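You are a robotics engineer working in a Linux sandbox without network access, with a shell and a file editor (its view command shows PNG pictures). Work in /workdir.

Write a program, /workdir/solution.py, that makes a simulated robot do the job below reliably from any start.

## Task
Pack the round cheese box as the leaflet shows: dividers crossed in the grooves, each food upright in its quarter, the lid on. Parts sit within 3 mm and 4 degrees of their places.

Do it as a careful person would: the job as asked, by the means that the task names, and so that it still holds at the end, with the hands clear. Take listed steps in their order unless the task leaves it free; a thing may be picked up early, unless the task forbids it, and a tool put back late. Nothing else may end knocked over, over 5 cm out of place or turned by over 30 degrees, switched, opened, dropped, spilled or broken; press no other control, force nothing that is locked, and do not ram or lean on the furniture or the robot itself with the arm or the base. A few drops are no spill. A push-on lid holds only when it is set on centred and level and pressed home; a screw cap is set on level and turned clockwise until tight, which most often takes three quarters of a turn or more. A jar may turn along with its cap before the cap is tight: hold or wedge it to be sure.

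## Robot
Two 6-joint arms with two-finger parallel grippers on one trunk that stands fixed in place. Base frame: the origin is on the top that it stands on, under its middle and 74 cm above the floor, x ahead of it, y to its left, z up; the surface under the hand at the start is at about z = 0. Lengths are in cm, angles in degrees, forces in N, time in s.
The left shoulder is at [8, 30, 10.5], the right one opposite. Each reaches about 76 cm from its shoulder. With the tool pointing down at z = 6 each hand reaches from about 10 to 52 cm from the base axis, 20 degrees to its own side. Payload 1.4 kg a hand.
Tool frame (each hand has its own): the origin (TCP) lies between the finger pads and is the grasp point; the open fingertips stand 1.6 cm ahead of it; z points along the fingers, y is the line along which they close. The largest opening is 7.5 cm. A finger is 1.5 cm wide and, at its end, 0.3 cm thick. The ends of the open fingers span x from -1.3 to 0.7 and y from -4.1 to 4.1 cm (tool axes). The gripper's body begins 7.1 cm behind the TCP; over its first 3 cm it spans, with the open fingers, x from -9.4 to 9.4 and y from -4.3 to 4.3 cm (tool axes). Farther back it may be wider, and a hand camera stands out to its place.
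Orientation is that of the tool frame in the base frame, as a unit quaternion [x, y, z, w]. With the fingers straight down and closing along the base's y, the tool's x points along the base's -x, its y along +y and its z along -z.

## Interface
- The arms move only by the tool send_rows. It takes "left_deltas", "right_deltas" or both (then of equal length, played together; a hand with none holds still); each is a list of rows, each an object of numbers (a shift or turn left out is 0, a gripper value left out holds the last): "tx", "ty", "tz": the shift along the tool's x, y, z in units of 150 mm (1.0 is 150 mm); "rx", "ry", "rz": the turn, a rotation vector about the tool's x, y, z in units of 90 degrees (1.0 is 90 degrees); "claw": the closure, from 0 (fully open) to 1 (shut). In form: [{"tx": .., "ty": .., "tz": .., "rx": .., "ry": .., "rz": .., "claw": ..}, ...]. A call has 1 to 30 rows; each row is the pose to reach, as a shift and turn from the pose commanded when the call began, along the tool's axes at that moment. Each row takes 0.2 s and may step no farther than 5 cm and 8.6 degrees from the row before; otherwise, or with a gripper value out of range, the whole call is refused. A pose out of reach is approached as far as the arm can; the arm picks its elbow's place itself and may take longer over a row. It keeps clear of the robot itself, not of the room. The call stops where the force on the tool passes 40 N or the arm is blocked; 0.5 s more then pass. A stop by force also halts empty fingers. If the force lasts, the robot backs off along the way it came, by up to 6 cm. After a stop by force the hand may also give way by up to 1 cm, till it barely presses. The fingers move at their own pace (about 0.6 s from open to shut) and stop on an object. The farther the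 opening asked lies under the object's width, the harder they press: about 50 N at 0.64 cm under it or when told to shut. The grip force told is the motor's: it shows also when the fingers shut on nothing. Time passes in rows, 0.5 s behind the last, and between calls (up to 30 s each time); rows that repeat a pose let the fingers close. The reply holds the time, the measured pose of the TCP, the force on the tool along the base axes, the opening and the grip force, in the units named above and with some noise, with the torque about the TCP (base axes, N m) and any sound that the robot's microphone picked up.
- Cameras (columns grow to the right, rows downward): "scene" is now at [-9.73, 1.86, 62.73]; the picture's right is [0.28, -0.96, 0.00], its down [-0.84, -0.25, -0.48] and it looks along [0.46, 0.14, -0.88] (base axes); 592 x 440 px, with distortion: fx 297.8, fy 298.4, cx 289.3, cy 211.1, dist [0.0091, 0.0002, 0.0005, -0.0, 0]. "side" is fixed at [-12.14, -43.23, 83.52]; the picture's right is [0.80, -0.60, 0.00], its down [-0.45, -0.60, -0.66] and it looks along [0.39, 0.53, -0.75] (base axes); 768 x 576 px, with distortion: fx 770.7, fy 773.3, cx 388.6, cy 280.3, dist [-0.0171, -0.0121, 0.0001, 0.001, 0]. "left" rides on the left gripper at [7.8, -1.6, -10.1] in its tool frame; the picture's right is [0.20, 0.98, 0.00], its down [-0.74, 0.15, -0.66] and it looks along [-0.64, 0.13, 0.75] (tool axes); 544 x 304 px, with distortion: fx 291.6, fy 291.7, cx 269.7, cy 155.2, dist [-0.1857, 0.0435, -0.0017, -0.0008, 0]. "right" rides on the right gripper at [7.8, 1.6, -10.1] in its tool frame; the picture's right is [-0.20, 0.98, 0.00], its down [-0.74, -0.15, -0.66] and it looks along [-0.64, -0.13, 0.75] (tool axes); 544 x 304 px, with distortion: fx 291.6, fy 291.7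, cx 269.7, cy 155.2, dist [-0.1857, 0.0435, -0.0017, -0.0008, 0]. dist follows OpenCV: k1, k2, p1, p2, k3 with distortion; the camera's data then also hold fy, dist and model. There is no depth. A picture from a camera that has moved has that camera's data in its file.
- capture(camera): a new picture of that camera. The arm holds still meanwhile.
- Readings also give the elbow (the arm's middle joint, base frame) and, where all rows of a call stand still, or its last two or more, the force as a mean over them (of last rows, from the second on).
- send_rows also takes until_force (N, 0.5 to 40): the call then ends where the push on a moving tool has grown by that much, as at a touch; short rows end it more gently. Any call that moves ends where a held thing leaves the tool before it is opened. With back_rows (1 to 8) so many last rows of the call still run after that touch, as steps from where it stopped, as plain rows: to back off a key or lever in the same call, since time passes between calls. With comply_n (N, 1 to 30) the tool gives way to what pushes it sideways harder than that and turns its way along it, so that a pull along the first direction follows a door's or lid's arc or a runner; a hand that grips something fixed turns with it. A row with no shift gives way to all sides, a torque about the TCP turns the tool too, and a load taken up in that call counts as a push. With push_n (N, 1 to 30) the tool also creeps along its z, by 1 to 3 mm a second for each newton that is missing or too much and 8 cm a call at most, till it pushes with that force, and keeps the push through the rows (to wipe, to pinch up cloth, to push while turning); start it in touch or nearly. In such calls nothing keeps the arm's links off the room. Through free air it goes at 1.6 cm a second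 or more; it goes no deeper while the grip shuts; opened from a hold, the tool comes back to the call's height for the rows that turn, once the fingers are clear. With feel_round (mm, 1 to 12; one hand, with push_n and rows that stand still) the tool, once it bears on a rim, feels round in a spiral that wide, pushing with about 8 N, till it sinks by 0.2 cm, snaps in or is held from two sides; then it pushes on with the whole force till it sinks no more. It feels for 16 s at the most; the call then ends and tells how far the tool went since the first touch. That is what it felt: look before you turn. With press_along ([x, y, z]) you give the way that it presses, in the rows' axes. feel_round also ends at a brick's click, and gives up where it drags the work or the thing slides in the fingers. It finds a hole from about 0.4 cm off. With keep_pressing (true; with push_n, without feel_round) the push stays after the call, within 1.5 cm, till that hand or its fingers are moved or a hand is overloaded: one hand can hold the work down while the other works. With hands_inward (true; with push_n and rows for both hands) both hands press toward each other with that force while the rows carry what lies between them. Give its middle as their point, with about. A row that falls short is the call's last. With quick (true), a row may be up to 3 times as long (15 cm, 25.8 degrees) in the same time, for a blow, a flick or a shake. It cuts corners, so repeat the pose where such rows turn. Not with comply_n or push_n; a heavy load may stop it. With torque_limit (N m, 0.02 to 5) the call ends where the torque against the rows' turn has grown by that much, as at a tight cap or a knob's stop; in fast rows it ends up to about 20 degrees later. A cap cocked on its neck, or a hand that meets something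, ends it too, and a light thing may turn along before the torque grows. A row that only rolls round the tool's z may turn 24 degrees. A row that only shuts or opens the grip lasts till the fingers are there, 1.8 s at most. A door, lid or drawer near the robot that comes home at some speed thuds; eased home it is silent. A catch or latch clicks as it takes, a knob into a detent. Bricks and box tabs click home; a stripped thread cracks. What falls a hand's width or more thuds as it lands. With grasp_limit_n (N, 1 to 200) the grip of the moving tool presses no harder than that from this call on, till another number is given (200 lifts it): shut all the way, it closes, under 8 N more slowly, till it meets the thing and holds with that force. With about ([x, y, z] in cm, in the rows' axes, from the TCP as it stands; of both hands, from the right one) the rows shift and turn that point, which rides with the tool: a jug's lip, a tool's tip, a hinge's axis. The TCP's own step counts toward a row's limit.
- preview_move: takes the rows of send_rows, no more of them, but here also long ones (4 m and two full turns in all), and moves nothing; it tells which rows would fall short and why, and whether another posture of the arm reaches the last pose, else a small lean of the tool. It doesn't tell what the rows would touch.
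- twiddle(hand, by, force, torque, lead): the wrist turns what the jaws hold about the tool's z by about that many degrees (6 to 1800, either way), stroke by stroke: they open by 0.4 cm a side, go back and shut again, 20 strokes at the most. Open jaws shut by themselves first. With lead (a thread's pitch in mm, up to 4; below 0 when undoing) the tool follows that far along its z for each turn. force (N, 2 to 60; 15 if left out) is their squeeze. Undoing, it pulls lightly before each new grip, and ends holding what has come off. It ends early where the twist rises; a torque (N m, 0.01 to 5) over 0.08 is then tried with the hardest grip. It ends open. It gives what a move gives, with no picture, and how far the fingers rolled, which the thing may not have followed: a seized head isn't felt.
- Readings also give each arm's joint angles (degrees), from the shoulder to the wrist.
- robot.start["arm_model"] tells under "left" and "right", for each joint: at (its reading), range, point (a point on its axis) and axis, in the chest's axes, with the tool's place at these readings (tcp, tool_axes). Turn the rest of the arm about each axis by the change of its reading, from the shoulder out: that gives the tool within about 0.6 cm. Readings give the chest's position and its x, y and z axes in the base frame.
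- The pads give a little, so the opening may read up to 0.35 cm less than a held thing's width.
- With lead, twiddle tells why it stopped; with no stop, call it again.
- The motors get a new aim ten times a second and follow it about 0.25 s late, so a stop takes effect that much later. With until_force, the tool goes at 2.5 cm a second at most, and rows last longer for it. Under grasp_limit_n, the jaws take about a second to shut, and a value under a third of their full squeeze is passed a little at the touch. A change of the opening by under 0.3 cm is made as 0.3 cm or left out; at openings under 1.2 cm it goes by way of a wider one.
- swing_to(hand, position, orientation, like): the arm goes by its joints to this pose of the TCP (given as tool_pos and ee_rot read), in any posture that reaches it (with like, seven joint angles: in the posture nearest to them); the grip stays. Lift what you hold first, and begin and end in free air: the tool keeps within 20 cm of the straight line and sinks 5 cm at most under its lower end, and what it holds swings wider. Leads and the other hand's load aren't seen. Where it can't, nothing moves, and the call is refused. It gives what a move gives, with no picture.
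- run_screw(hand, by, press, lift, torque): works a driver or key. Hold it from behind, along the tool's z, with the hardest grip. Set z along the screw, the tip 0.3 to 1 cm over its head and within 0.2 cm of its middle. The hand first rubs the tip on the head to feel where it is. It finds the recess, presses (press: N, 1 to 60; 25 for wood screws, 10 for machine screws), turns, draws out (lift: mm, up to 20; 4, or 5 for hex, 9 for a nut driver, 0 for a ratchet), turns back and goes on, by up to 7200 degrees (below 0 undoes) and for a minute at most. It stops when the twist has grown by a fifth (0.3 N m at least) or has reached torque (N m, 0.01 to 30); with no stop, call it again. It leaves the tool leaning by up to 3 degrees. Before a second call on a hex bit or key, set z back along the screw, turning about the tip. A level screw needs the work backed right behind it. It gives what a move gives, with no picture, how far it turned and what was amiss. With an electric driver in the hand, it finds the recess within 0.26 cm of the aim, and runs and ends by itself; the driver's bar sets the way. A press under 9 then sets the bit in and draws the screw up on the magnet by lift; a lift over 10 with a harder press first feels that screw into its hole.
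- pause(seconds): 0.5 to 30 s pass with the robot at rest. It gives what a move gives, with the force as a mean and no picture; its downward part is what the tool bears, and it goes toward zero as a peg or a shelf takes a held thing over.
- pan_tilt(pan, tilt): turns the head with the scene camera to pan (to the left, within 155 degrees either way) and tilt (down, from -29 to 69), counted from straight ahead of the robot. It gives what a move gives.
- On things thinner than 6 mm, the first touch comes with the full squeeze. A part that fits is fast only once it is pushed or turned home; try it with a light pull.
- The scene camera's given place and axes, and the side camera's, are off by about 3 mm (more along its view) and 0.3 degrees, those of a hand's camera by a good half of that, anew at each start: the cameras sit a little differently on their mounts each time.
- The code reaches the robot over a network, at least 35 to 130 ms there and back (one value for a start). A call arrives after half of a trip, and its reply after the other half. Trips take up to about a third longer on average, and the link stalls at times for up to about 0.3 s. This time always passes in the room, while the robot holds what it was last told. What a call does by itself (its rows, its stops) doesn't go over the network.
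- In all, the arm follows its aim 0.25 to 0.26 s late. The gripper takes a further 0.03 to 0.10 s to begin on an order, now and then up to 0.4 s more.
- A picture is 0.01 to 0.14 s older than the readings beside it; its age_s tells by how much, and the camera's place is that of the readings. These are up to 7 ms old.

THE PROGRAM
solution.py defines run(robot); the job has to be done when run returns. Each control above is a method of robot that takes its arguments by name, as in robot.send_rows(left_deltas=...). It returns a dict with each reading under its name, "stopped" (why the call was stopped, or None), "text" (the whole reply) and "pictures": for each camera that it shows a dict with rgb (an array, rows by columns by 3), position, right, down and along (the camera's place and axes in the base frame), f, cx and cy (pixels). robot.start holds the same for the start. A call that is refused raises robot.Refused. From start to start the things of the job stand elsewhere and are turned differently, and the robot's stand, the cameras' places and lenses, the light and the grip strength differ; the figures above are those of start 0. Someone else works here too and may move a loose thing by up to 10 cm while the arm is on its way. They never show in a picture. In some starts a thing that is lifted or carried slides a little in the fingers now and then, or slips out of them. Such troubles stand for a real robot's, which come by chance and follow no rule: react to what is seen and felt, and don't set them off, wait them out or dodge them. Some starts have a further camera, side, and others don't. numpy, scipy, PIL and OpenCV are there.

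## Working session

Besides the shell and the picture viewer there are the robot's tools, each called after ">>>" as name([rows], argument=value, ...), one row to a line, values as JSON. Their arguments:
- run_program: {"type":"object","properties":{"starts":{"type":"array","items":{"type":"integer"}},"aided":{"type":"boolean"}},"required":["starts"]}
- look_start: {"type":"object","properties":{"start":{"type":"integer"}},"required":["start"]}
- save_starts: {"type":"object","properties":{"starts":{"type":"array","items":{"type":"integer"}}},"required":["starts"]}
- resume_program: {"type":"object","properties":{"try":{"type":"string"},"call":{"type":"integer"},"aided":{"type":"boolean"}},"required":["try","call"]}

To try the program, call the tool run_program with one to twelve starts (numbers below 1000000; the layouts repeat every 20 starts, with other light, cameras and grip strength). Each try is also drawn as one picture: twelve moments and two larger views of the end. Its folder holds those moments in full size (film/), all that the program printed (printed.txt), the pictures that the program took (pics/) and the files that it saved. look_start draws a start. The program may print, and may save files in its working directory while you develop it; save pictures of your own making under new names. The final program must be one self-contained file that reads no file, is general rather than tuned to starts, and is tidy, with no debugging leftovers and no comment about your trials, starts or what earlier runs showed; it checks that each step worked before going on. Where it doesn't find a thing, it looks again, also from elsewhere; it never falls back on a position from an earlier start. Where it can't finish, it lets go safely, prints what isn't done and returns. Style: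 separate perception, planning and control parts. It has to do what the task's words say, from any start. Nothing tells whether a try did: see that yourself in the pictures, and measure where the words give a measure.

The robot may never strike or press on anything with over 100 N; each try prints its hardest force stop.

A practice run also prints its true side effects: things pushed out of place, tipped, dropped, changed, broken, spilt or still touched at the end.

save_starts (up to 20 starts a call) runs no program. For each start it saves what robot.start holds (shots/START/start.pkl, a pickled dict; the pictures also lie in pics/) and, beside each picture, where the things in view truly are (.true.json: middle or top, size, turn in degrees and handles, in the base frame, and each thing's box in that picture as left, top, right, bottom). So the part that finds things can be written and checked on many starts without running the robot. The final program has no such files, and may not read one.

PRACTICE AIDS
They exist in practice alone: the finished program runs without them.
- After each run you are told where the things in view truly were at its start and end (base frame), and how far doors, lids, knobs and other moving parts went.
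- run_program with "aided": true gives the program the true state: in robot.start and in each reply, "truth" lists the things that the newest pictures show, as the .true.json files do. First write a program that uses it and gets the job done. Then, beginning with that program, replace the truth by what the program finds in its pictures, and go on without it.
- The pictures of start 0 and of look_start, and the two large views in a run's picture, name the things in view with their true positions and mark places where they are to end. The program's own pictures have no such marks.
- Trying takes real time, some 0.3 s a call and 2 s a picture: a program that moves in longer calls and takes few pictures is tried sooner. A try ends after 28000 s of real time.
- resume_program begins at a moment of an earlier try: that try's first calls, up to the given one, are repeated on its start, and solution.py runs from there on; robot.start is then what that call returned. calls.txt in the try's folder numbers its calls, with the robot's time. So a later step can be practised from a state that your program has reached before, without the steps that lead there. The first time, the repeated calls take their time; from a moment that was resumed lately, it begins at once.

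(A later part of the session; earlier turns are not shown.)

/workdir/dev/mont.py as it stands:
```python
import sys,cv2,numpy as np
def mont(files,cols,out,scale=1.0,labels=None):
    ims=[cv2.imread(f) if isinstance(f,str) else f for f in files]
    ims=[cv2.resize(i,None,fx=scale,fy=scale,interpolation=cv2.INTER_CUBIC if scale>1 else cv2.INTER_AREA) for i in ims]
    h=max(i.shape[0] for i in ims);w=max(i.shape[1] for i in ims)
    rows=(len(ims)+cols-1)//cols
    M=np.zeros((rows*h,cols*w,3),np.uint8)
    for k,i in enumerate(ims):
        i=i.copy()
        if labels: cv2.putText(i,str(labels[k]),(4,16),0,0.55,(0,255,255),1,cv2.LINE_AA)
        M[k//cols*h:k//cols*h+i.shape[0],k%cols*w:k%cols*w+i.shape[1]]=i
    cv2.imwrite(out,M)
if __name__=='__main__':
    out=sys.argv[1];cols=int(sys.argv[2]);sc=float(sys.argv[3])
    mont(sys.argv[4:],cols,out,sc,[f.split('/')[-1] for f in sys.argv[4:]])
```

View /workdir/runs/033_start236/film/10_225s.png

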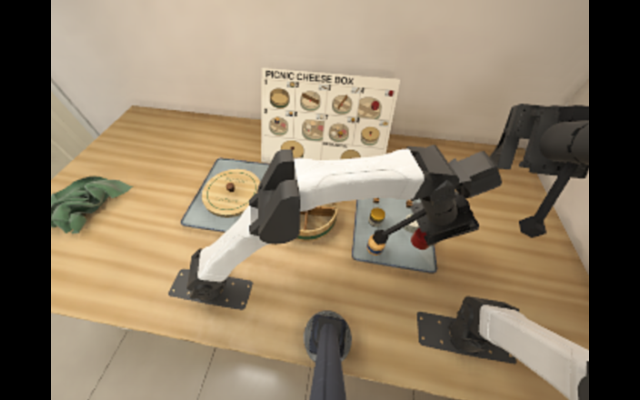

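```bash
cd /workdir; grep -n "SETBACK\|LOCATE\|ADOPT\|> examine\|obs jar\|PIC\|> pass_on\|> set_aside\|> take\|> place_" runs/033_start234/dev.txt | awk -F: '$1>0' | sed -n '/take jar/,$p' | cut -c1-170 | head -150
```

```text
554:    > take jar right [-0.95 0.00 4.50]y0.0 p20.0 r0.0  4.085179718291423
557:     PIC 76 right #193
558:       obs jar ok n101 q0.95 c0.90 off [-0.06 0.03 0.05] [0.0 0.0 0.0] est [19.99 3.19 2.59] tilt0.1 err [0.03 -0.00 -0.03] tilt0
562:     PIC 77 right #195
563:       obs jar ok n101 q0.94 c0.88 off [-0.01 0.02 0.02] [0.0 -0.1 -0.0] est [19.99 3.19 2.59] tilt0.1 err [0.02 -0.00 -0.03] tilt0
575:   PIC 78 right #200
576:     obs jar ok n81 q0.93 c0.86 off [-0.03 0.02 0.04] [-0.1 -0.0 0.0] est [20.17 3.12 10.21] tilt0.7 err [-0.01 0.12 -0.01] tilt1
577:   > place_food jar [0.00 0.00 0.00]y-45.0 p0.0 r180.0
581:      SETBACK the right hand was stopped: stopped in row 11 (right hand): the held thing left the tool; the commanded pose is now the measured one
587:  PIC 79 scene #203
588:    LOCATE jar [21.42 16.75 4.55][1.00 -0.07 0.06] 1.50
589:    obs jar FAIL n104 q0.43 c0.67 off [0.62 0.30 0.42] [5.0 -0.3 0.0] est [-1.05 -7.64 4.55] tilt86.5 err [-23.12 -8.25 1.93] tilt180
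590:    ADOPT jar False False
593:  PIC 80 left #205
594:    LOCATE jar False
595:  PIC 81 scene #206
596:    LOCATE jar [22.79 16.24 8.89][-0.27 -0.89 -0.36] 1.54
597:    obs jar ok n107 q0.52 c0.75 off [-0.09 -0.80 -0.19] [2.5 6.3 0.2] est [-1.13 -6.79 8.68] tilt115.6 err [-23.20 -7.42 6.07] tilt180
598:    obs jar ok n107 q0.52 c0.75 off [-0.09 -0.80 -0.19] [2.5 6.3 0.2] est [-1.13 -6.79 8.68] tilt115.6 err [-23.20 -7.42 6.07] tilt180
599:    ADOPT jar [22.36 16.66 8.68][-0.34 -0.84 -0.43] est [-1.13 -6.79 8.68] tilt115.6 err [-23.20 -7.42 6.07] tilt180
603:    > examine jar
604:     PIC 82 scene #207
607:     PIC 83 left #209
610:     PIC 84 left #211
613:     PIC 85 left #213
616:     PIC 86 left #215
617:       LOCATE jar [21.26 19.01 3.95][-0.66 0.35 -0.67] 1.13
618:       obs jar ok n84 q0.62 c0.54 off [-0.25 0.05 -0.07] [0.1 2.5 -0.0] est [-3.40 -8.08 4.02] tilt133.3 err [-25.47 -8.72 1.41] tilt180
619:       obs jar ok n84 q0.62 c0.54 off [-0.25 0.05 -0.07] [0.1 2.5 -0.0] est [-3.40 -8.08 4.02] tilt133.3 err [-25.47 -8.72 1.41] tilt180
620:       ADOPT jar [21.31 19.05 4.02][-0.66 0.31 -0.68] est [-3.40 -8.08 4.02] tilt133.3 err [-25.47 -8.72 1.41] tilt180
623:     PIC 87 left #217
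624:       obs jar FAIL n100 q0.27 c0.54 off [-0.21 -0.30 -0.18] [0.6 -0.2 0.2] est [-3.40 -8.07 4.02] tilt133.3 err [-25.47 -8.71 1.41] tilt180
625:       obs jar FAIL n98 q0.44 c0.47 off [0.51 -2.36 -2.03] [3.1 -2.7 3.6] est [-3.40 -8.07 4.02] tilt133.3 err [-25.47 -8.71 1.41] tilt180
626:     SETBACK the jar is not where it seemed to be
633:  PIC 88 scene #220
634:    LOCATE jar [25.17 17.88 8.03][0.81 0.23 0.54] 1.53
635:    obs jar FAIL n107 q0.42 c0.71 off [-0.56 0.28 0.09] [-0.7 -0.5 0.0] est [-2.69 -4.12 8.04] tilt57.2 err [-24.76 -4.76 5.43] tilt180
636:    ADOPT jar False False
639:  PIC 89 left #222
640:    LOCATE jar False
641:  PIC 90 scene #223
642:    LOCATE jar [25.29 17.05 7.60][0.92 -0.05 0.38] 1.52
643:    obs jar ok n107 q0.57 c0.77 off [-1.17 0.17 -0.08] [0.3 2.9 -0.0] est [-1.98 -3.86 7.58] tilt70.2 err [-24.06 -4.50 4.97] tilt180
644:    obs jar ok n107 q0.57 c0.77 off [-1.17 0.17 -0.08] [0.3 2.9 -0.0] est [-1.98 -3.86 7.58] tilt70.2 err [-24.06 -4.50 4.97] tilt180
645:    ADOPT jar [25.34 17.14 7.57][0.94 -0.04 0.34] est [-1.98 -3.86 7.58] tilt70.2 err [-24.06 -4.50 4.97] tilt180
649:    > examine jar
650:     PIC 91 scene #224
653:     PIC 92 left #226
656:     PIC 93 left #228
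659:     PIC 94 left #230
662:     PIC 95 left #232
663:       LOCATE jar False
664:     SETBACK the jar is not where it seemed to be
671:  PIC 96 scene #235
672:    LOCATE jar [22.20 16.11 9.77][-0.33 -0.85 -0.41] 1.55
673:    obs jar ok n107 q0.52 c0.74 off [0.07 -0.27 -0.21] [4.0 2.5 -0.0] est [-0.94 -7.16 9.68] tilt117.1 err [-23.02 -7.81 7.08] tilt180
674:    obs jar ok n107 q0.52 c0.74 off [0.07 -0.27 -0.21] [4.0 2.5 -0.0] est [-0.94 -7.16 9.68] tilt117.1 err [-23.02 -7.81 7.08] tilt180
675:    ADOPT jar [21.96 16.46 9.68][-0.38 -0.81 -0.46] est [-0.94 -7.16 9.68] tilt117.1 err [-23.02 -7.81 7.08] tilt180
679:    > examine jar
680:     PIC 97 scene #236
684:     PIC 98 left #239
687:     PIC 99 left #241
690:     PIC 100 left #243
693:     PIC 101 left #245
694:       LOCATE jar False
695:     SETBACK the jar is not where it seemed to be
702:  PIC 102 scene #248
703:    LOCATE jar [21.30 16.19 4.98][0.99 -0.12 0.04] 1.49
704:    obs jar ok n105 q0.49 c0.66 off [0.13 0.54 0.31] [3.9 -0.2 0.0] est [-0.71 -7.66 5.14] tilt85.2 err [-22.78 -8.31 2.54] tilt180
705:    obs jar ok n105 q0.49 c0.66 off [0.13 0.54 0.31] [3.9 -0.2 0.0] est [-0.71 -7.66 5.14] tilt85.2 err [-22.78 -8.31 2.54] tilt180
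706:    ADOPT jar [21.40 16.26 5.14][0.98 -0.17 0.08] est [-0.71 -7.66 5.14] tilt85.2 err [-22.78 -8.31 2.54] tilt180
710:    > examine jar
711:     PIC 103 scene #249
715:     PIC 104 left #252
718:     PIC 105 left #254
721:     PIC 106 left #256
724:     PIC 107 left #258
725:       LOCATE jar [25.45 18.50 2.93][-0.75 0.01 -0.66] 1.19
726:       obs jar ok n48 q0.49 c0.77 off [0.20 -0.25 0.05] [1.5 -0.9 -0.0] est [-3.73 -3.88 2.83] tilt130.3 err [-25.80 -4.53 0.24] tilt180
727:       obs jar FAIL n58 q0.44 c0.80 off [0.04 -0.04 0.03] [1.5 -0.6 0.0] est [-3.40 -3.88 2.94] tilt131.5 err [-25.47 -4.53 0.34] tilt180
728:       ADOPT jar False False
729:     SETBACK the jar is not where it seemed to be
736:  PIC 108 scene #261
737:    LOCATE jar [21.07 16.19 5.42][0.99 -0.15 0.07] 1.49
738:    obs jar ok n105 q0.47 c0.64 off [0.31 0.40 0.31] [4.4 -2.4 0.0] est [-0.70 -7.83 5.61] tilt83.9 err [-22.77 -8.47 3.02] tilt180
739:    obs jar ok n105 q0.47 c0.64 off [0.31 0.40 0.31] [4.4 -2.4 0.0] est [-0.70 -7.83 5.61] tilt83.9 err [-22.77 -8.47 3.02] tilt180
740:    ADOPT jar [21.20 16.25 5.61][0.97 -0.22 0.10] est [-0.70 -7.83 5.61] tilt83.9 err [-22.77 -8.47 3.02] tilt180
744:    > examine jar
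745:     PIC 109 scene #262
749:     PIC 110 left #265
752:     PIC 111 left #267
755:     PIC 112 left #269
758:     PIC 113 left #271
759:       LOCATE jar [25.35 18.59 3.37][-0.65 0.08 -0.75] 1.17
760:       obs jar FAIL n52 q0.30 c0.79 off [0.03 0.18 0.04] [-0.5 -2.7 -0.0] est [-3.51 -3.97 3.37] tilt139.0 err [-25.58 -4.61 0.78] tilt180
761:       ADOPT jar False False
762:     SETBACK the jar is not where it seemed to be
769:  PIC 114 scene #274
770:    LOCATE jar [26.34 17.64 4.56][1.00 0.02 -0.04] 1.38
771:    obs jar FAIL n104 q0.39 c0.74 off [-0.77 0.12 -0.17] [2.1 -2.6 0.0] est [-2.68 -2.87 4.57] tilt92.1 err [-24.75 -3.52 1.97] tilt180
772:    ADOPT jar False False
775:  PIC 115 left #276
776:    LOCATE jar False
777:  PIC 116 scene #277
778:    LOCATE jar [26.18 17.51 4.72][0.98 -0.17 -0.05] 1.40
779:    obs jar ok n104 q0.51 c0.74 off [-0.99 -0.38 -0.30] [-1.8 -1.4 -0.0] est [-2.55 -2.83 4.88] tilt91.3 err [-24.62 -3.47 2.29] tilt180
780:    obs jar ok n104 q0.51 c0.74 off [-0.99 -0.38 -0.30] [-1.8 -1.4 -0.0] est [-2.55 -2.83 4.88] tilt91.3 err [-24.62 -3.47 2.29] tilt180
781:    ADOPT jar [26.34 17.52 4.87][0.99 -0.14 -0.03] est [-2.55 -2.83 4.88] tilt91.3 err [-24.62 -3.47 2.29] tilt180
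785:    > examine jar
786:     PIC 117 scene #278
790:     PIC 118 left #281
793:     PIC 119 left #283
796:     PIC 120 left #285
799:     PIC 121 left #287
800:       LOCATE jar [26.10 18.38 3.98][-0.03 0.04 -1.00] 1.13
801:       obs jar FAIL n77 q0.39 c0.65 off [-0.06 -0.02 -0.01] [-0.8 0.4 0.0] est [-3.38 -3.17 4.00] tilt176.9 err [-25.46 -3.81 1.40] tilt180
802:       ADOPT jar False False
803:     SETBACK the jar is not where it seemed to be
810:  PIC 122 scene #290
811:    LOCATE jar [26.19 17.63 4.63][1.00 -0.08 -0.02] 1.39
812:    obs jar ok n107 q0.46 c0.75 off [-1.20 0.50 -0.32] [0.7 -2.1 -0.0] est [-2.57 -2.74 4.85] tilt90.0 err [-24.65 -3.37 2.26] tilt180
813:    obs jar ok n107 q0.46 c0.75 off [-1.20 0.50 -0.32] [0.7 -2.1 -0.0] est [-2.57 -2.74 4.85] tilt90.0 err [-24.65 -3.37 2.26] tilt180
814:    ADOPT jar [26.41 17.54 4.84][0.99 -0.11 -0.00] est [-2.57 -2.74 4.85] tilt90.0 err [-24.65 -3.37 2.26] tilt180
818:    > examine jar
819:     PIC 123 scene #291
823:     PIC 124 left #294
826:     PIC 125 left #296
829:     PIC 126 left #298
832:     PIC 127 left #300
833:       LOCATE jar False
834:     SETBACK the jar is not where it seemed to be
841:  PIC 128 scene #303
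842:    LOCATE jar [23.98 8.64 7.04][0.72 0.55 0.41] 1.38
843:    obs jar ok n105 q0.51 c0.68 off [-0.32 0.32 -0.22] [-3.9 5.8 -0.3] est [6.46 -4.42 6.86] tilt68.7 err [-15.62 -5.06 4.27] tilt180
844:    obs jar FAIL n105 q0.44 c0.69 off [0.36 -0.26 0.12] [6.9 -4.3 0.1] est [6.54 -4.14 7.04] tilt65.4 err [-15.53 -4.77 4.45] tilt180
845:    ADOPT jar False False
849:    > examine jar
850:     PIC 129 scene #304
854:     PIC 130 left #307
857:     PIC 131 left #309
860:     PIC 132 left #311
863:     PIC 133 left #313
864:       LOCATE jar False
865:     SETBACK the jar is not where it seemed to be
872:  PIC 134 scene #316
873:    LOCATE jar [45.84 23.85 4.52][0.77 -0.20 0.61] 1.43
874:    obs jar FAIL n107 q0.44 c0.75 off [0.29 0.27 0.17] [1.2 1.0 -0.0] est [-11.08 15.85 4.58] tilt52.4 err [-33.15 15.22 2.00] tilt180
875:    ADOPT jar False False
878:  PIC 135 left #318
879:    LOCATE jar [18.25 74.54 4.63][-0.32 0.60 -0.74] 1.40
```

```bash
cd /workdir; grep -n "SETBACK\|LOCATE\|ADOPT\|> examine\|> pass_on\|> set_aside\|> take\|> place_\|PACKED" runs/033_start234/dev.txt | awk -F: '$1>872' | cut -c1-170 | head -50; sed -n 574,590p runs/033_start234/dev.txt | cut -c1-250; cd dev; cat mv.py; python mv.py 033_start234 2 0.9 79 81 115 134
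```

```text
873:    LOCATE jar [45.84 23.85 4.52][0.77 -0.20 0.61] 1.43
875:    ADOPT jar False False
879:    LOCATE jar [18.25 74.54 4.63][-0.32 0.60 -0.74] 1.40
881:    ADOPT jar False False
883:    LOCATE jar [46.68 20.93 3.83][0.64 0.34 0.69] 1.44
886:    ADOPT jar [46.79 20.93 3.90][0.63 0.37 0.68] est [-8.27 17.14 3.97] tilt47.0 err [-30.35 16.52 1.38] tilt180
890:    > examine jar
905:       LOCATE jar False
906:     SETBACK the jar is not where it seemed to be
914:    LOCATE jar [26.61 -7.05 3.49][0.99 -0.13 0.05] 1.45
917:    ADOPT jar [26.62 -7.19 3.39][0.99 -0.16 0.02] est [21.97 0.32 3.39] tilt88.4 err [-0.10 -0.29 0.81] tilt180
921:    > examine jar
937:       LOCATE jar [26.99 -7.38 2.58][-0.02 -0.00 -1.00] 1.54
940:       ADOPT jar [27.01 -7.33 2.54][0.00 0.00 -1.00] est [22.06 0.72 2.54] tilt179.6 err [-0.01 0.11 -0.04] tilt180
945:    > take jar right [0.07 0.00 1.35]y180.0 p-5.0 r180.0  5.739802990378214
968:   > pass_on jar
973:    > take jar left [-0.63 0.00 4.23]y0.0 p40.0 r0.0  7
1002:   > place_food jar [0.00 0.00 0.00]y-172.5 p0.0 r180.0
1035:  PACKED jar [0.13 -0.00 0.01] est [3.15 -3.33 2.65] tilt0.0 err [0.15 0.06 -0.04] tilt0
1067:    > take jar right [-0.95 0.00 4.50]y0.0 p20.0 r0.0  4.002660396385574
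1094:   > place_food jar [0.00 0.00 0.00]y-45.0 p0.0 r180.0
1125:  PACKED jar [0.06 0.01 0.01] est [3.19 -3.25 2.66] tilt0.0 err [-0.01 0.11 -0.03] tilt0
1156:   > take lid left [-0.55 0.00 3.62]y0.0 p20.0 r0.0  5.015111133719038
1179:  > place_lid lid [0.00 0.00 0.00]y-120.0 p0.0 r180.0
1216: PACKED lid [0.25 -0.02 0.37] est [-0.14 -0.20 6.48] tilt0.4 err [-0.04 -0.17 0.08] tilt0
    #199 t434 r 10 rows   rd [28.70 -6.14 12.33]y48.5 p19.6 r0.6 F [-0 -1 -3] w 4.12 7.0  
   PIC 78 right #200
     obs jar ok n81 q0.93 c0.86 off [-0.03 0.02 0.04] [-0.1 -0.0 0.0] est [20.17 3.12 10.21] tilt0.7 err [-0.01 0.12 -0.01] tilt1
   > place_food jar [0.00 0.00 0.00]y-45.0 p0.0 r180.0
    > carry jar [25.29 11.98 0.49]y-141.5 p0.0 r179.9 box
     > travel [24.57 11.40 12.63]y38.4 p19.7 r0.1
      #201 t438 r 14 rows   rd [25.21 9.53 13.35]y39.0 p20.2 r0.9 F [-2 -4 -3] w 1.79 0.1 stopped in row 11 (right hand): the held thing left the tool; the commanded pose is now the measured one 
      SETBACK the right hand was stopped: stopped in row 11 (right hand): the held thing left the tool; the commanded pose is now the measured one
> work
 > withdraw
 > survey
  > travel [30.01 -30.02 30.00]y0.0 p50.0 r0.0
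   #202 t444 r 26 rows   rd [29.96 -29.88 30.09]y-0.3 p51.1 r0.9 F [0 1 2] w 0.0 0.1  
  PIC 79 scene #203
    LOCATE jar [21.42 16.75 4.55][1.00 -0.07 0.06] 1.50
    obs jar FAIL n104 q0.43 c0.67 off [0.62 0.30 0.42] [5.0 -0.3 0.0] est [-1.05 -7.64 4.55] tilt86.5 err [-23.12 -8.25 1.93] tilt180
    ADOPT jar False False
import sys
from mont import mont
run=sys.argv[1];ids=[]
for a in sys.argv[4:]:
    ids+=list(range(int(a.split('-')[0]),int(a.split('-')[-1])+1))
mont(['/workdir/runs/%s/v%03d.jpg'%(run,i) for i in ids],int(sys.argv[2]),'/workdir/dev/m0.png',float(sys.argv[3]),ids)
```

View /workdir/dev/m0.png

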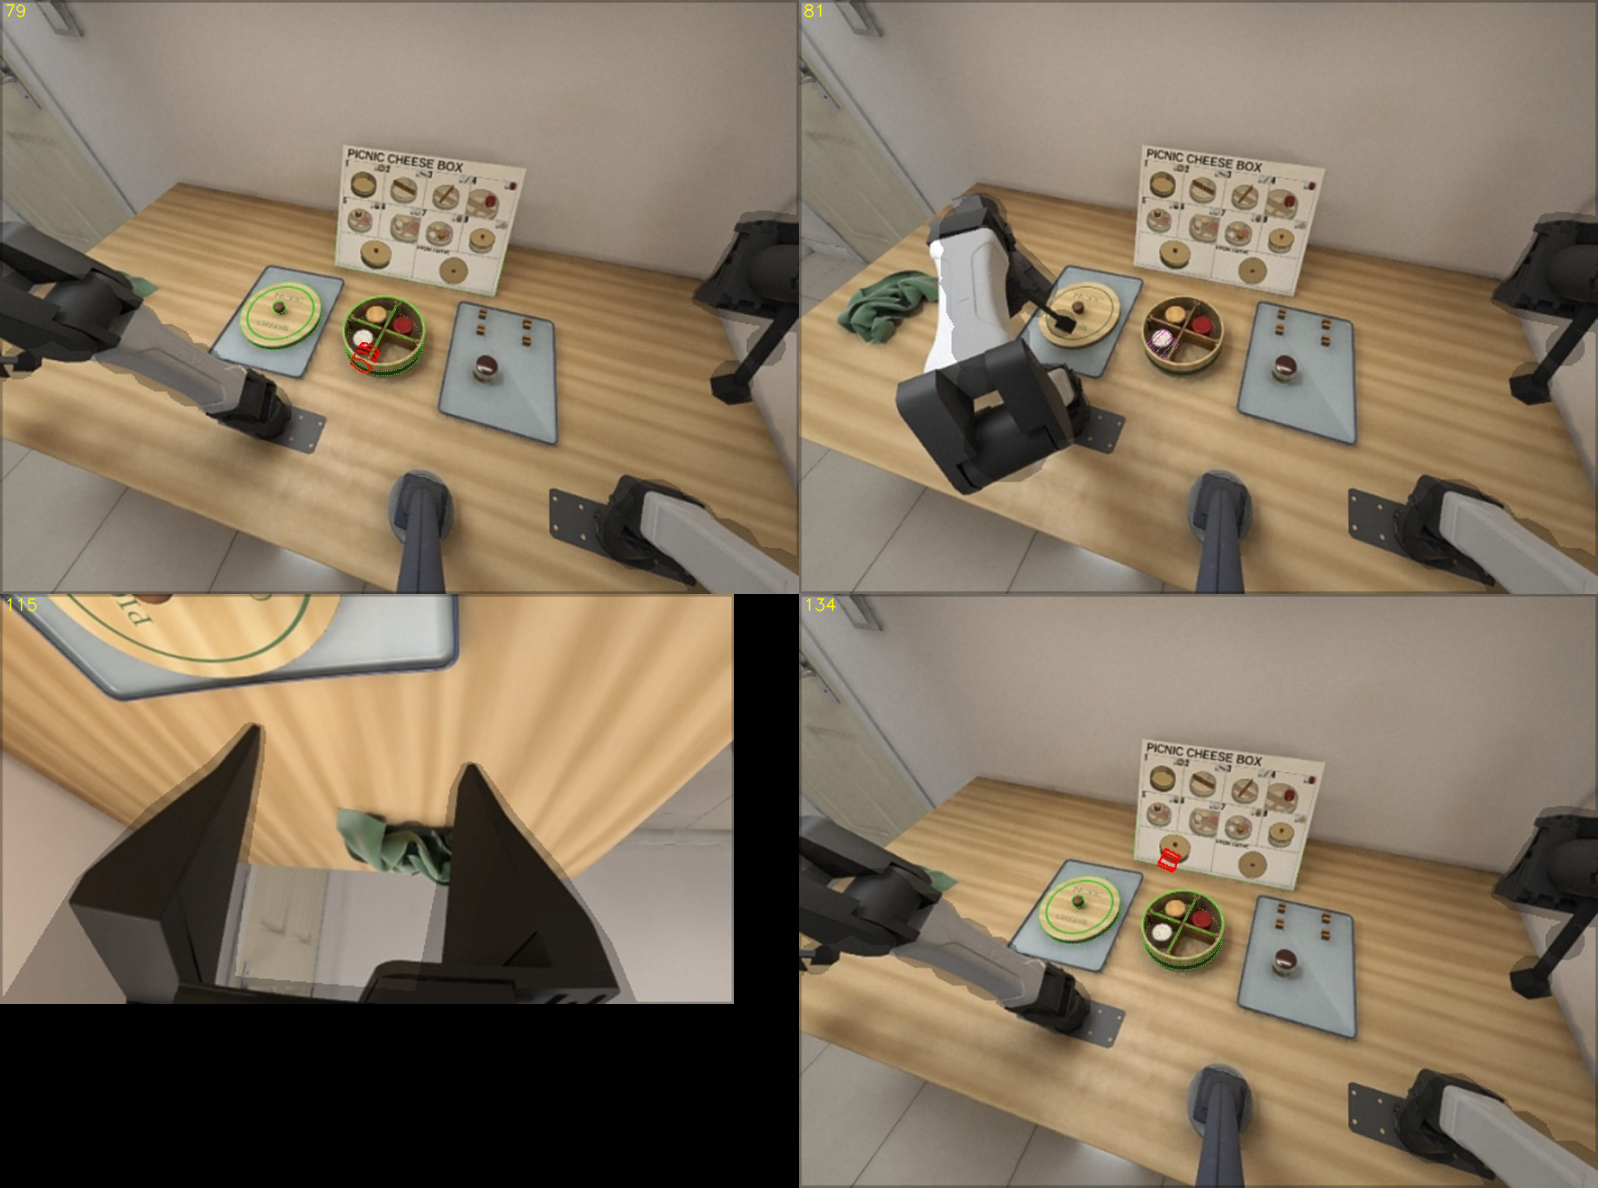

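```bash
cd /workdir; sed -n 330,593p src/p1_models.py
```

```text
    def distance(self, points):
        return block_distance(points @ self.slope, (0, 5, 15), (self.radius, 5, 16))


class Tray:
    """A flat rectangle with a rim, round these points of the table."""

    rim_height = 1.2

    def __init__(self, points):
        centre, size, yaw = cv2.minAreaRect(points.astype(np.float32))
        self.frame, self.half = invert(pose(about(Z, yaw), (*centre, 0))), np.array(size) / 2

    def inset(self, points):
        """How far within its outline the points are."""
        return (self.half - np.abs(apply(self.frame, points)[..., :2])).min(-1)

    def distance(self, points):
        """From its rim."""
        return np.maximum(np.abs(self.inset(points)) - 0.5, points[..., 2] - self.rim_height)


class Rack:
    """The two pairs of blocks on the tray between which a divider stands at the pose T."""

    def __init__(self, T):
        self.frame = invert(T)

    def distance(self, points):
        return block_distance(np.abs(apply(self.frame, points)), (4.9, 0, 0), (0.6, 0.95, 1.6))


# Tool poses in a part's frame to choose from, how well each holds it, its width there, the force to use,
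# by how many degrees it may sway about the tool's x, and how exactly the hand has to be placed.
Grips = namedtuple("Grips", "poses merits width squeeze sway tolerance", defaults=[0.25, 0.13])


class Part(Thing):
    """A thing to be packed."""

    play = (1.2, 2.0)  # by how much the open fingers are wider than it: at least, and where there is room
    stands = True      # on its own, so that it can be put down and gripped anew
    seat = None        # its pose in the packed box, whose x points right and y away from the robot
    tolerance = None   # from that pose: sideways, in height and in degrees
    lean = (1, 1)      # how much a lean towards its x and its y counts

    def grips(self):
        """The grips by which it can be packed."""
        raise NotImplementedError

    def rescue_grips(self):
        """Further kinds of grips, by which it can be picked up when it has fallen over."""
        return []

    def turns(self):
        """Turns about z that leave it unchanged."""
        return pose(about(Z, np.arange(0.0, 360, self.symmetry or 7.5)))

    def lookalikes(self, T):
        """Other poses in which it has much the same outline as at T."""
        return []


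class Divider(Part):
    radius, height, width, chamfer, symmetry = 8.2, 4.4, 0.4, 0.3, 180
    entry, tolerance, lean, stands = Box.rib_top, (0.5, 0.25, 2.0), (1, 0.35), False
    colour = (-0.5, 0.1, 0.09, 0.55, 0.07, 0.1)

    def __init__(self, name, notch_up, yaw):
        self.name, self.notch_up, self.yaw = name, notch_up, yaw
        self.seat = pose(about(Z, yaw), Box.floor * Z)

    def postures(self):
        return super().postures() + [  # flat on the ground, and on the blocks of its tray
            Posture(pose(about(X, 90), (0, self.height / 2, z)), np.arange(-84.0, 90, 6))
            for z in (self.width / 2, 1.8)]

    def edges(self, eye):
        near, top = np.sign(eye[1]) * 0.2 * Y, self.height * Z
        low, high = (2.4, 4.1) if self.notch_up else (0.3, 2.0)
        rows = [line_edges(near + (x, 0, low), near + (x, 0, high), 5, X, ANY)
                for x in (-0.27, 0.27) if abs(eye[1]) > abs(eye[0])]
        for out in (X, -X):
            inner, outer = 0.8 * out, 7.8 * out
            rim = top + (-near if eye[2] > self.height else near)
            rows.append(line_edges(rim + inner, rim + outer, 18, Z, ANY))
            if eye[2] - self.height > abs(eye[1]):
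                rows.append(line_edges(top + near + inner, top + near + outer, 18, -near, BRIGHTER))
            if abs(eye[1]) > 1:
                foot = -near if eye[2] < 0 else near
                rows.append(line_edges(foot + inner, foot + outer, 18, -Z, ANY))
            end = self.radius * out + (-near if out @ eye > self.radius else near)
            rows.append(line_edges(end + 0.4 * Z, end + 4.0 * Z, 12, out, ANY))
            rows += self.corner_edges(eye, out)
        return np.vstack(rows)

    def corner_edges(self, eye, out):
        """The short edges across the chamfered corners of one end, which show from nearby and edge-on."""
        end, c = self.radius * out, self.chamfer
        corners = (end - c * out, end + c * Z, end + (self.height - c) * Z, end - c * out + self.height * Z)
        faces = unit(np.array([-Z, out - Z, out, out + Z, Z]))
        return [line_edges(corner - 0.12 * Y, corner + 0.12 * Y, 4, out + Z, ANY) for k, corner in enumerate(corners)
                if (faces[k:k + 2] @ unit(eye - corner)).max() > 0.3
                and abs(unit(eye - corner)[1]) < 0.5 and np.linalg.norm(eye - corner) < 18]

    def patches(self, eye):
        """On its face; seen edge-on, that mirrors its surroundings, and then on its upper edge."""
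        x, z = grid((-7.4, -5, -2.5, 2.5, 5, 7.4), (1.2, 3.2))
        if abs(unit(eye)[1]) < 0.2:
            z = 0 * x + self.height * (eye[2] > 0)
        return patches_at(np.c_[x, 0 * x, z], self.colour)

    def distance(self, points):
        return block_distance(points, (0, 0, self.height / 2), (self.radius, self.width / 2, self.height / 2))

    def hull(self):
        return np.stack(grid(np.linspace(-self.radius, self.radius, 17), (-0.2, 0.2), (0, self.height)), -1)

    def grips(self):
        offset, depth, pitch = grid((-4, -3.2, -2.6, 2.6, 3.2, 4), (1.5, 2.1), np.arange(-10.0, 41, 5))
        merits = -np.abs(pitch - 18) / 60 - np.abs(offset) / 5 + 0.1 * (offset > 0) + depth
        return Grips(tips_at(np.c_[offset, 0 * offset, self.height - depth], 0, pitch), merits, self.width, 40)

    def on_face(self, poses):
        """Into its own frame, from one that lies on either of its faces with x along it and z up."""
        return np.concatenate([pose(about(X, side), self.height / 2 * Z) @ poses for side in (-90, 90)])

    def rescue_grips(self):
        """By an end, by its lower edge, or from one long edge to the other."""
        upright = self.grips()
        yaw, slant = grid((0, 180), np.arange(-40.0, 41, 10))
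        ends = tips_at((self.radius - 2.2, 0, self.height / 2), yaw, yaw - 90 + slant)
        offset, pitch, skew = grid((-6.5, -4, -1.6, 1.6, 4, 6.5), np.arange(-10.0, 41, 10), np.arange(-24.0, 25, 8))
        across = pose(about(X, skew)) @ tips_at(np.outer(offset, X), 0, pitch)
        across[:, :3, 3] += across[:, :3, 2] * (0.25 + np.abs(skew) / 26)[:, None]
        merits = -np.abs(pitch - 5) / 40 - np.abs(skew) / 16 - np.abs(offset) / 5
        return [Grips(ends, 1 - np.abs(slant) / 60, self.width, 40),
                upright._replace(poses=pose(about(X, 180), self.height * Z) @ upright.poses),
                Grips(self.on_face(across), np.tile(merits, 2), self.height, 12, 5, 0.3)]

    def touches(self):
        """With the fingertips just before the end that its x points to, when it lies on either face."""
        yaw, pitch = np.array([(0, -10), (0, 0), (0, 10), (0, 20), (180, 25), (180, 35), (180, 45)], float).T
        poses = self.on_face(tips_at((self.radius + 1.1, 0, -0.15), yaw, pitch))
        return Grips(poses, np.zeros(len(poses)), 0, 0)


class Food(Part):
    """A round food; rings are its printed edges: radius, height and the change of tone upwards."""

    play, tolerance = (0.45, 1.6), (0.25, 0.3, 3.0)
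    plain_ends = (Z, -Z)

    def __init__(self, name, quarter, radius, height, fillet, squeeze, top, side, rings=(), shows_rim=False):
        self.name, self.radius, self.height, self.fillet = name, radius, height, fillet
        self.top, self.side, self.rings, self.shows_rim = top, side, rings, shows_rim
        self.squeeze = squeeze
        self.seat = pose(p=(3.25 * quarter[0], 3.25 * quarter[1], Box.floor))

    def silhouette(self, eye):
        return drum_edges(eye, self.radius, 0, self.height, self.fillet)

    def postures(self):
        lying = pose(about(Y, 90), (-self.height / 2, 0, self.radius))
        return super().postures() + [Posture(lying, np.arange(0.0, 360, 22.5))]

    def lookalikes(self, T):
        turns = [about(Z, yaw) @ about(Y, tilt) for tilt, count in zip(range(0, 181, 30), (1, 6, 12, 16, 12, 6, 1))
                 for yaw in np.linspace(0, 360, count, endpoint=False)]
        return list(pose(turns, self.middle(T)) @ pose(p=-self.height / 2 * Z))

    def end_looks(self, eye, up, end):
        """The rim and the face of the end with this normal."""
        middle, near = (Z + end) * self.height / 2, facing(spokes(40), eye, self.radius)
        shade, inset = (end - near) @ up, 0.3 * self.fillet
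        rim = ring_edges(near, self.radius - inset, middle[2] - inset * end[2], end, np.outer(np.sign(shade), BRIGHTER))
        face = patches_at(spokes(8) * (self.radius - 0.7) + middle, self.top, end @ up - 1)
        return rim[(np.abs(shade) > 0.4) & self.shows_rim], face

    def looks(self, eye, up):
        near, around = facing(spokes(40), eye, self.radius), facing(spokes(12), eye, self.radius)
        z, colour = self.side
        rows = [(np.vstack([self.silhouette(eye), *(ring_edges(near, r, z, Z, change) for r, z, change in self.rings)]),
                 patches_at(around * self.radius + z * Z, colour, around @ up))]
        rows += [self.end_looks(eye, up, end) for end in self.plain_ends
                 if eye @ end > (end[2] > 0) * self.height + 2]
        return map(np.vstack, zip(*rows))

    def grips(self):
        shift, depth, pitch = grid((-0.4, 0.0, 0.4, 0.8), (1.3, 1.7), np.arange(10.0, 41, 5))
        merits = -np.abs(pitch - 20) / 100 - np.abs(shift) / 4 + depth / 4
        poses = tips_at(np.c_[shift, 0 * shift, self.height - depth], 0, pitch)
        return Grips(poses, merits, 2 * self.radius, self.squeeze)

    def rescue_grips(self):
        """Across its middle, from the side or from below, which leaves its top free."""
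        pitch = np.arange(120.0, 286, 5)
        poses = tips_at(self.height / 2 * Z, 0, pitch) @ pose(p=0.8 * Z)
        return [Grips(poses, -np.abs(pitch - 210) / 200, 2 * self.radius, self.squeeze)]


class Jar(Food):
    cap_radius, cap_foot, plain_ends = 2.03, 3.33, (Z,)

    def postures(self):
        return super().postures() + [Posture(pose(about(X, 180), self.height * Z), [0.0])]

    def silhouette(self, eye):
        return np.vstack([drum_edges(eye, self.cap_radius, self.cap_foot, self.height, 0.05, foot=False),
                          drum_edges(eye, self.radius, 0, 3.2, 0.2, top=False)])


class Lid(Part):
    name, radius, height = "lid", 9.14, 4.0
    entry, tolerance = Box.height, (0.7, 0.18, 1.5)
    top, knob_foot, knob_radius = 1.62, 2.5, 1.27
    seat = pose(p=4.5 * Z)

    def edges(self, eye):
        out = spokes(100)
        near = facing(out, eye, self.radius)
        return np.vstack([drum_edges(eye, self.knob_radius, self.knob_foot, self.height, 0.25, count=24),
                          ring_edges(out, self.radius, self.top, out, ANY),
                          ring_edges(near, self.radius, 0, Z, ANY),
                          ring_edges(out, 7.29, self.top, out, GREENER),
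                          ring_edges(out, 7.64, self.top, -out, GREENER)])

    def patches(self, eye):
        return np.vstack([patches_at(spokes(4) * 0.6 + self.height * Z, (-0.7, 0.12, -0.1, 0.45, 0.1, 0.12)),
                          patches_at(spokes(8) * 8.4 + self.top * Z, (0.2, -0.01, 0.03, 0.35, 0.06, 0.09))])

    def distance(self, points):
        return np.minimum(drum_distance(points, self.radius, 0, self.top),
                          drum_distance(points, self.knob_radius, 0, self.height))

    def hull(self):
        return np.vstack([spokes(24) * self.radius, spokes(24) * self.radius + self.top * Z,
                          spokes(8) * self.knob_radius + self.height * Z])

    def grips(self):
        pitch = np.arange(5.0, 36, 5)
        return Grips(tips_at((self.top + 0.5) * Z, 0, pitch), -np.abs(pitch - 18) / 60, 2 * self.knob_radius, 40)


def leaflet_steps():
    """The parts in the order in which the leaflet packs them, each with its seat."""
    red, white = (-0.6, 0.7, -0.22, 0.6, 0.3, 0.12), (0.25, -0.11, -0.17, 0.45, 0.05, 0.07)
    return [
        Divider("divider with its notch up", True, 0),
        Divider("divider with its notch down", False, 90),
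        Food("cheddar", (1, 1), 2.25, 3.7, 0.32, 6, red, (2.0, red)),
        Food("crackers", (-1, 1), 2.15, 4.08, 0.08, 6,
             (0.12, 0.08, 0.18, 0.35, 0.06, 0.08), (2.0, (-0.7, -0.6, -0.6, 0.6, 0.3, 0.25)),
             [(2.15, 1.15, -YELLOWER), (2.15, 2.85, YELLOWER)], shows_rim=True),
        Food("goat cheese", (-1, -1), 2.1, 3.58, 0.23, 5,
             white, (2.4, (-0.1, -0.08, -0.14, 0.45, 0.06, 0.08)), shows_rim=True),
        Jar("jar", (1, -1), 2.1, 4.3, 0.05, 7,
            (-0.2, 0.1, 0.58, 0.7, 0.12, 0.25), (1.5, (-0.3, -0.07, -0.12, 0.6, 0.08, 0.12)),
            [(2.09, 0.67, BRIGHTER), (2.09, 2.28, -BRIGHTER), (2.03, 3.33, YELLOWER)]),
        Lid(),
    ]
```

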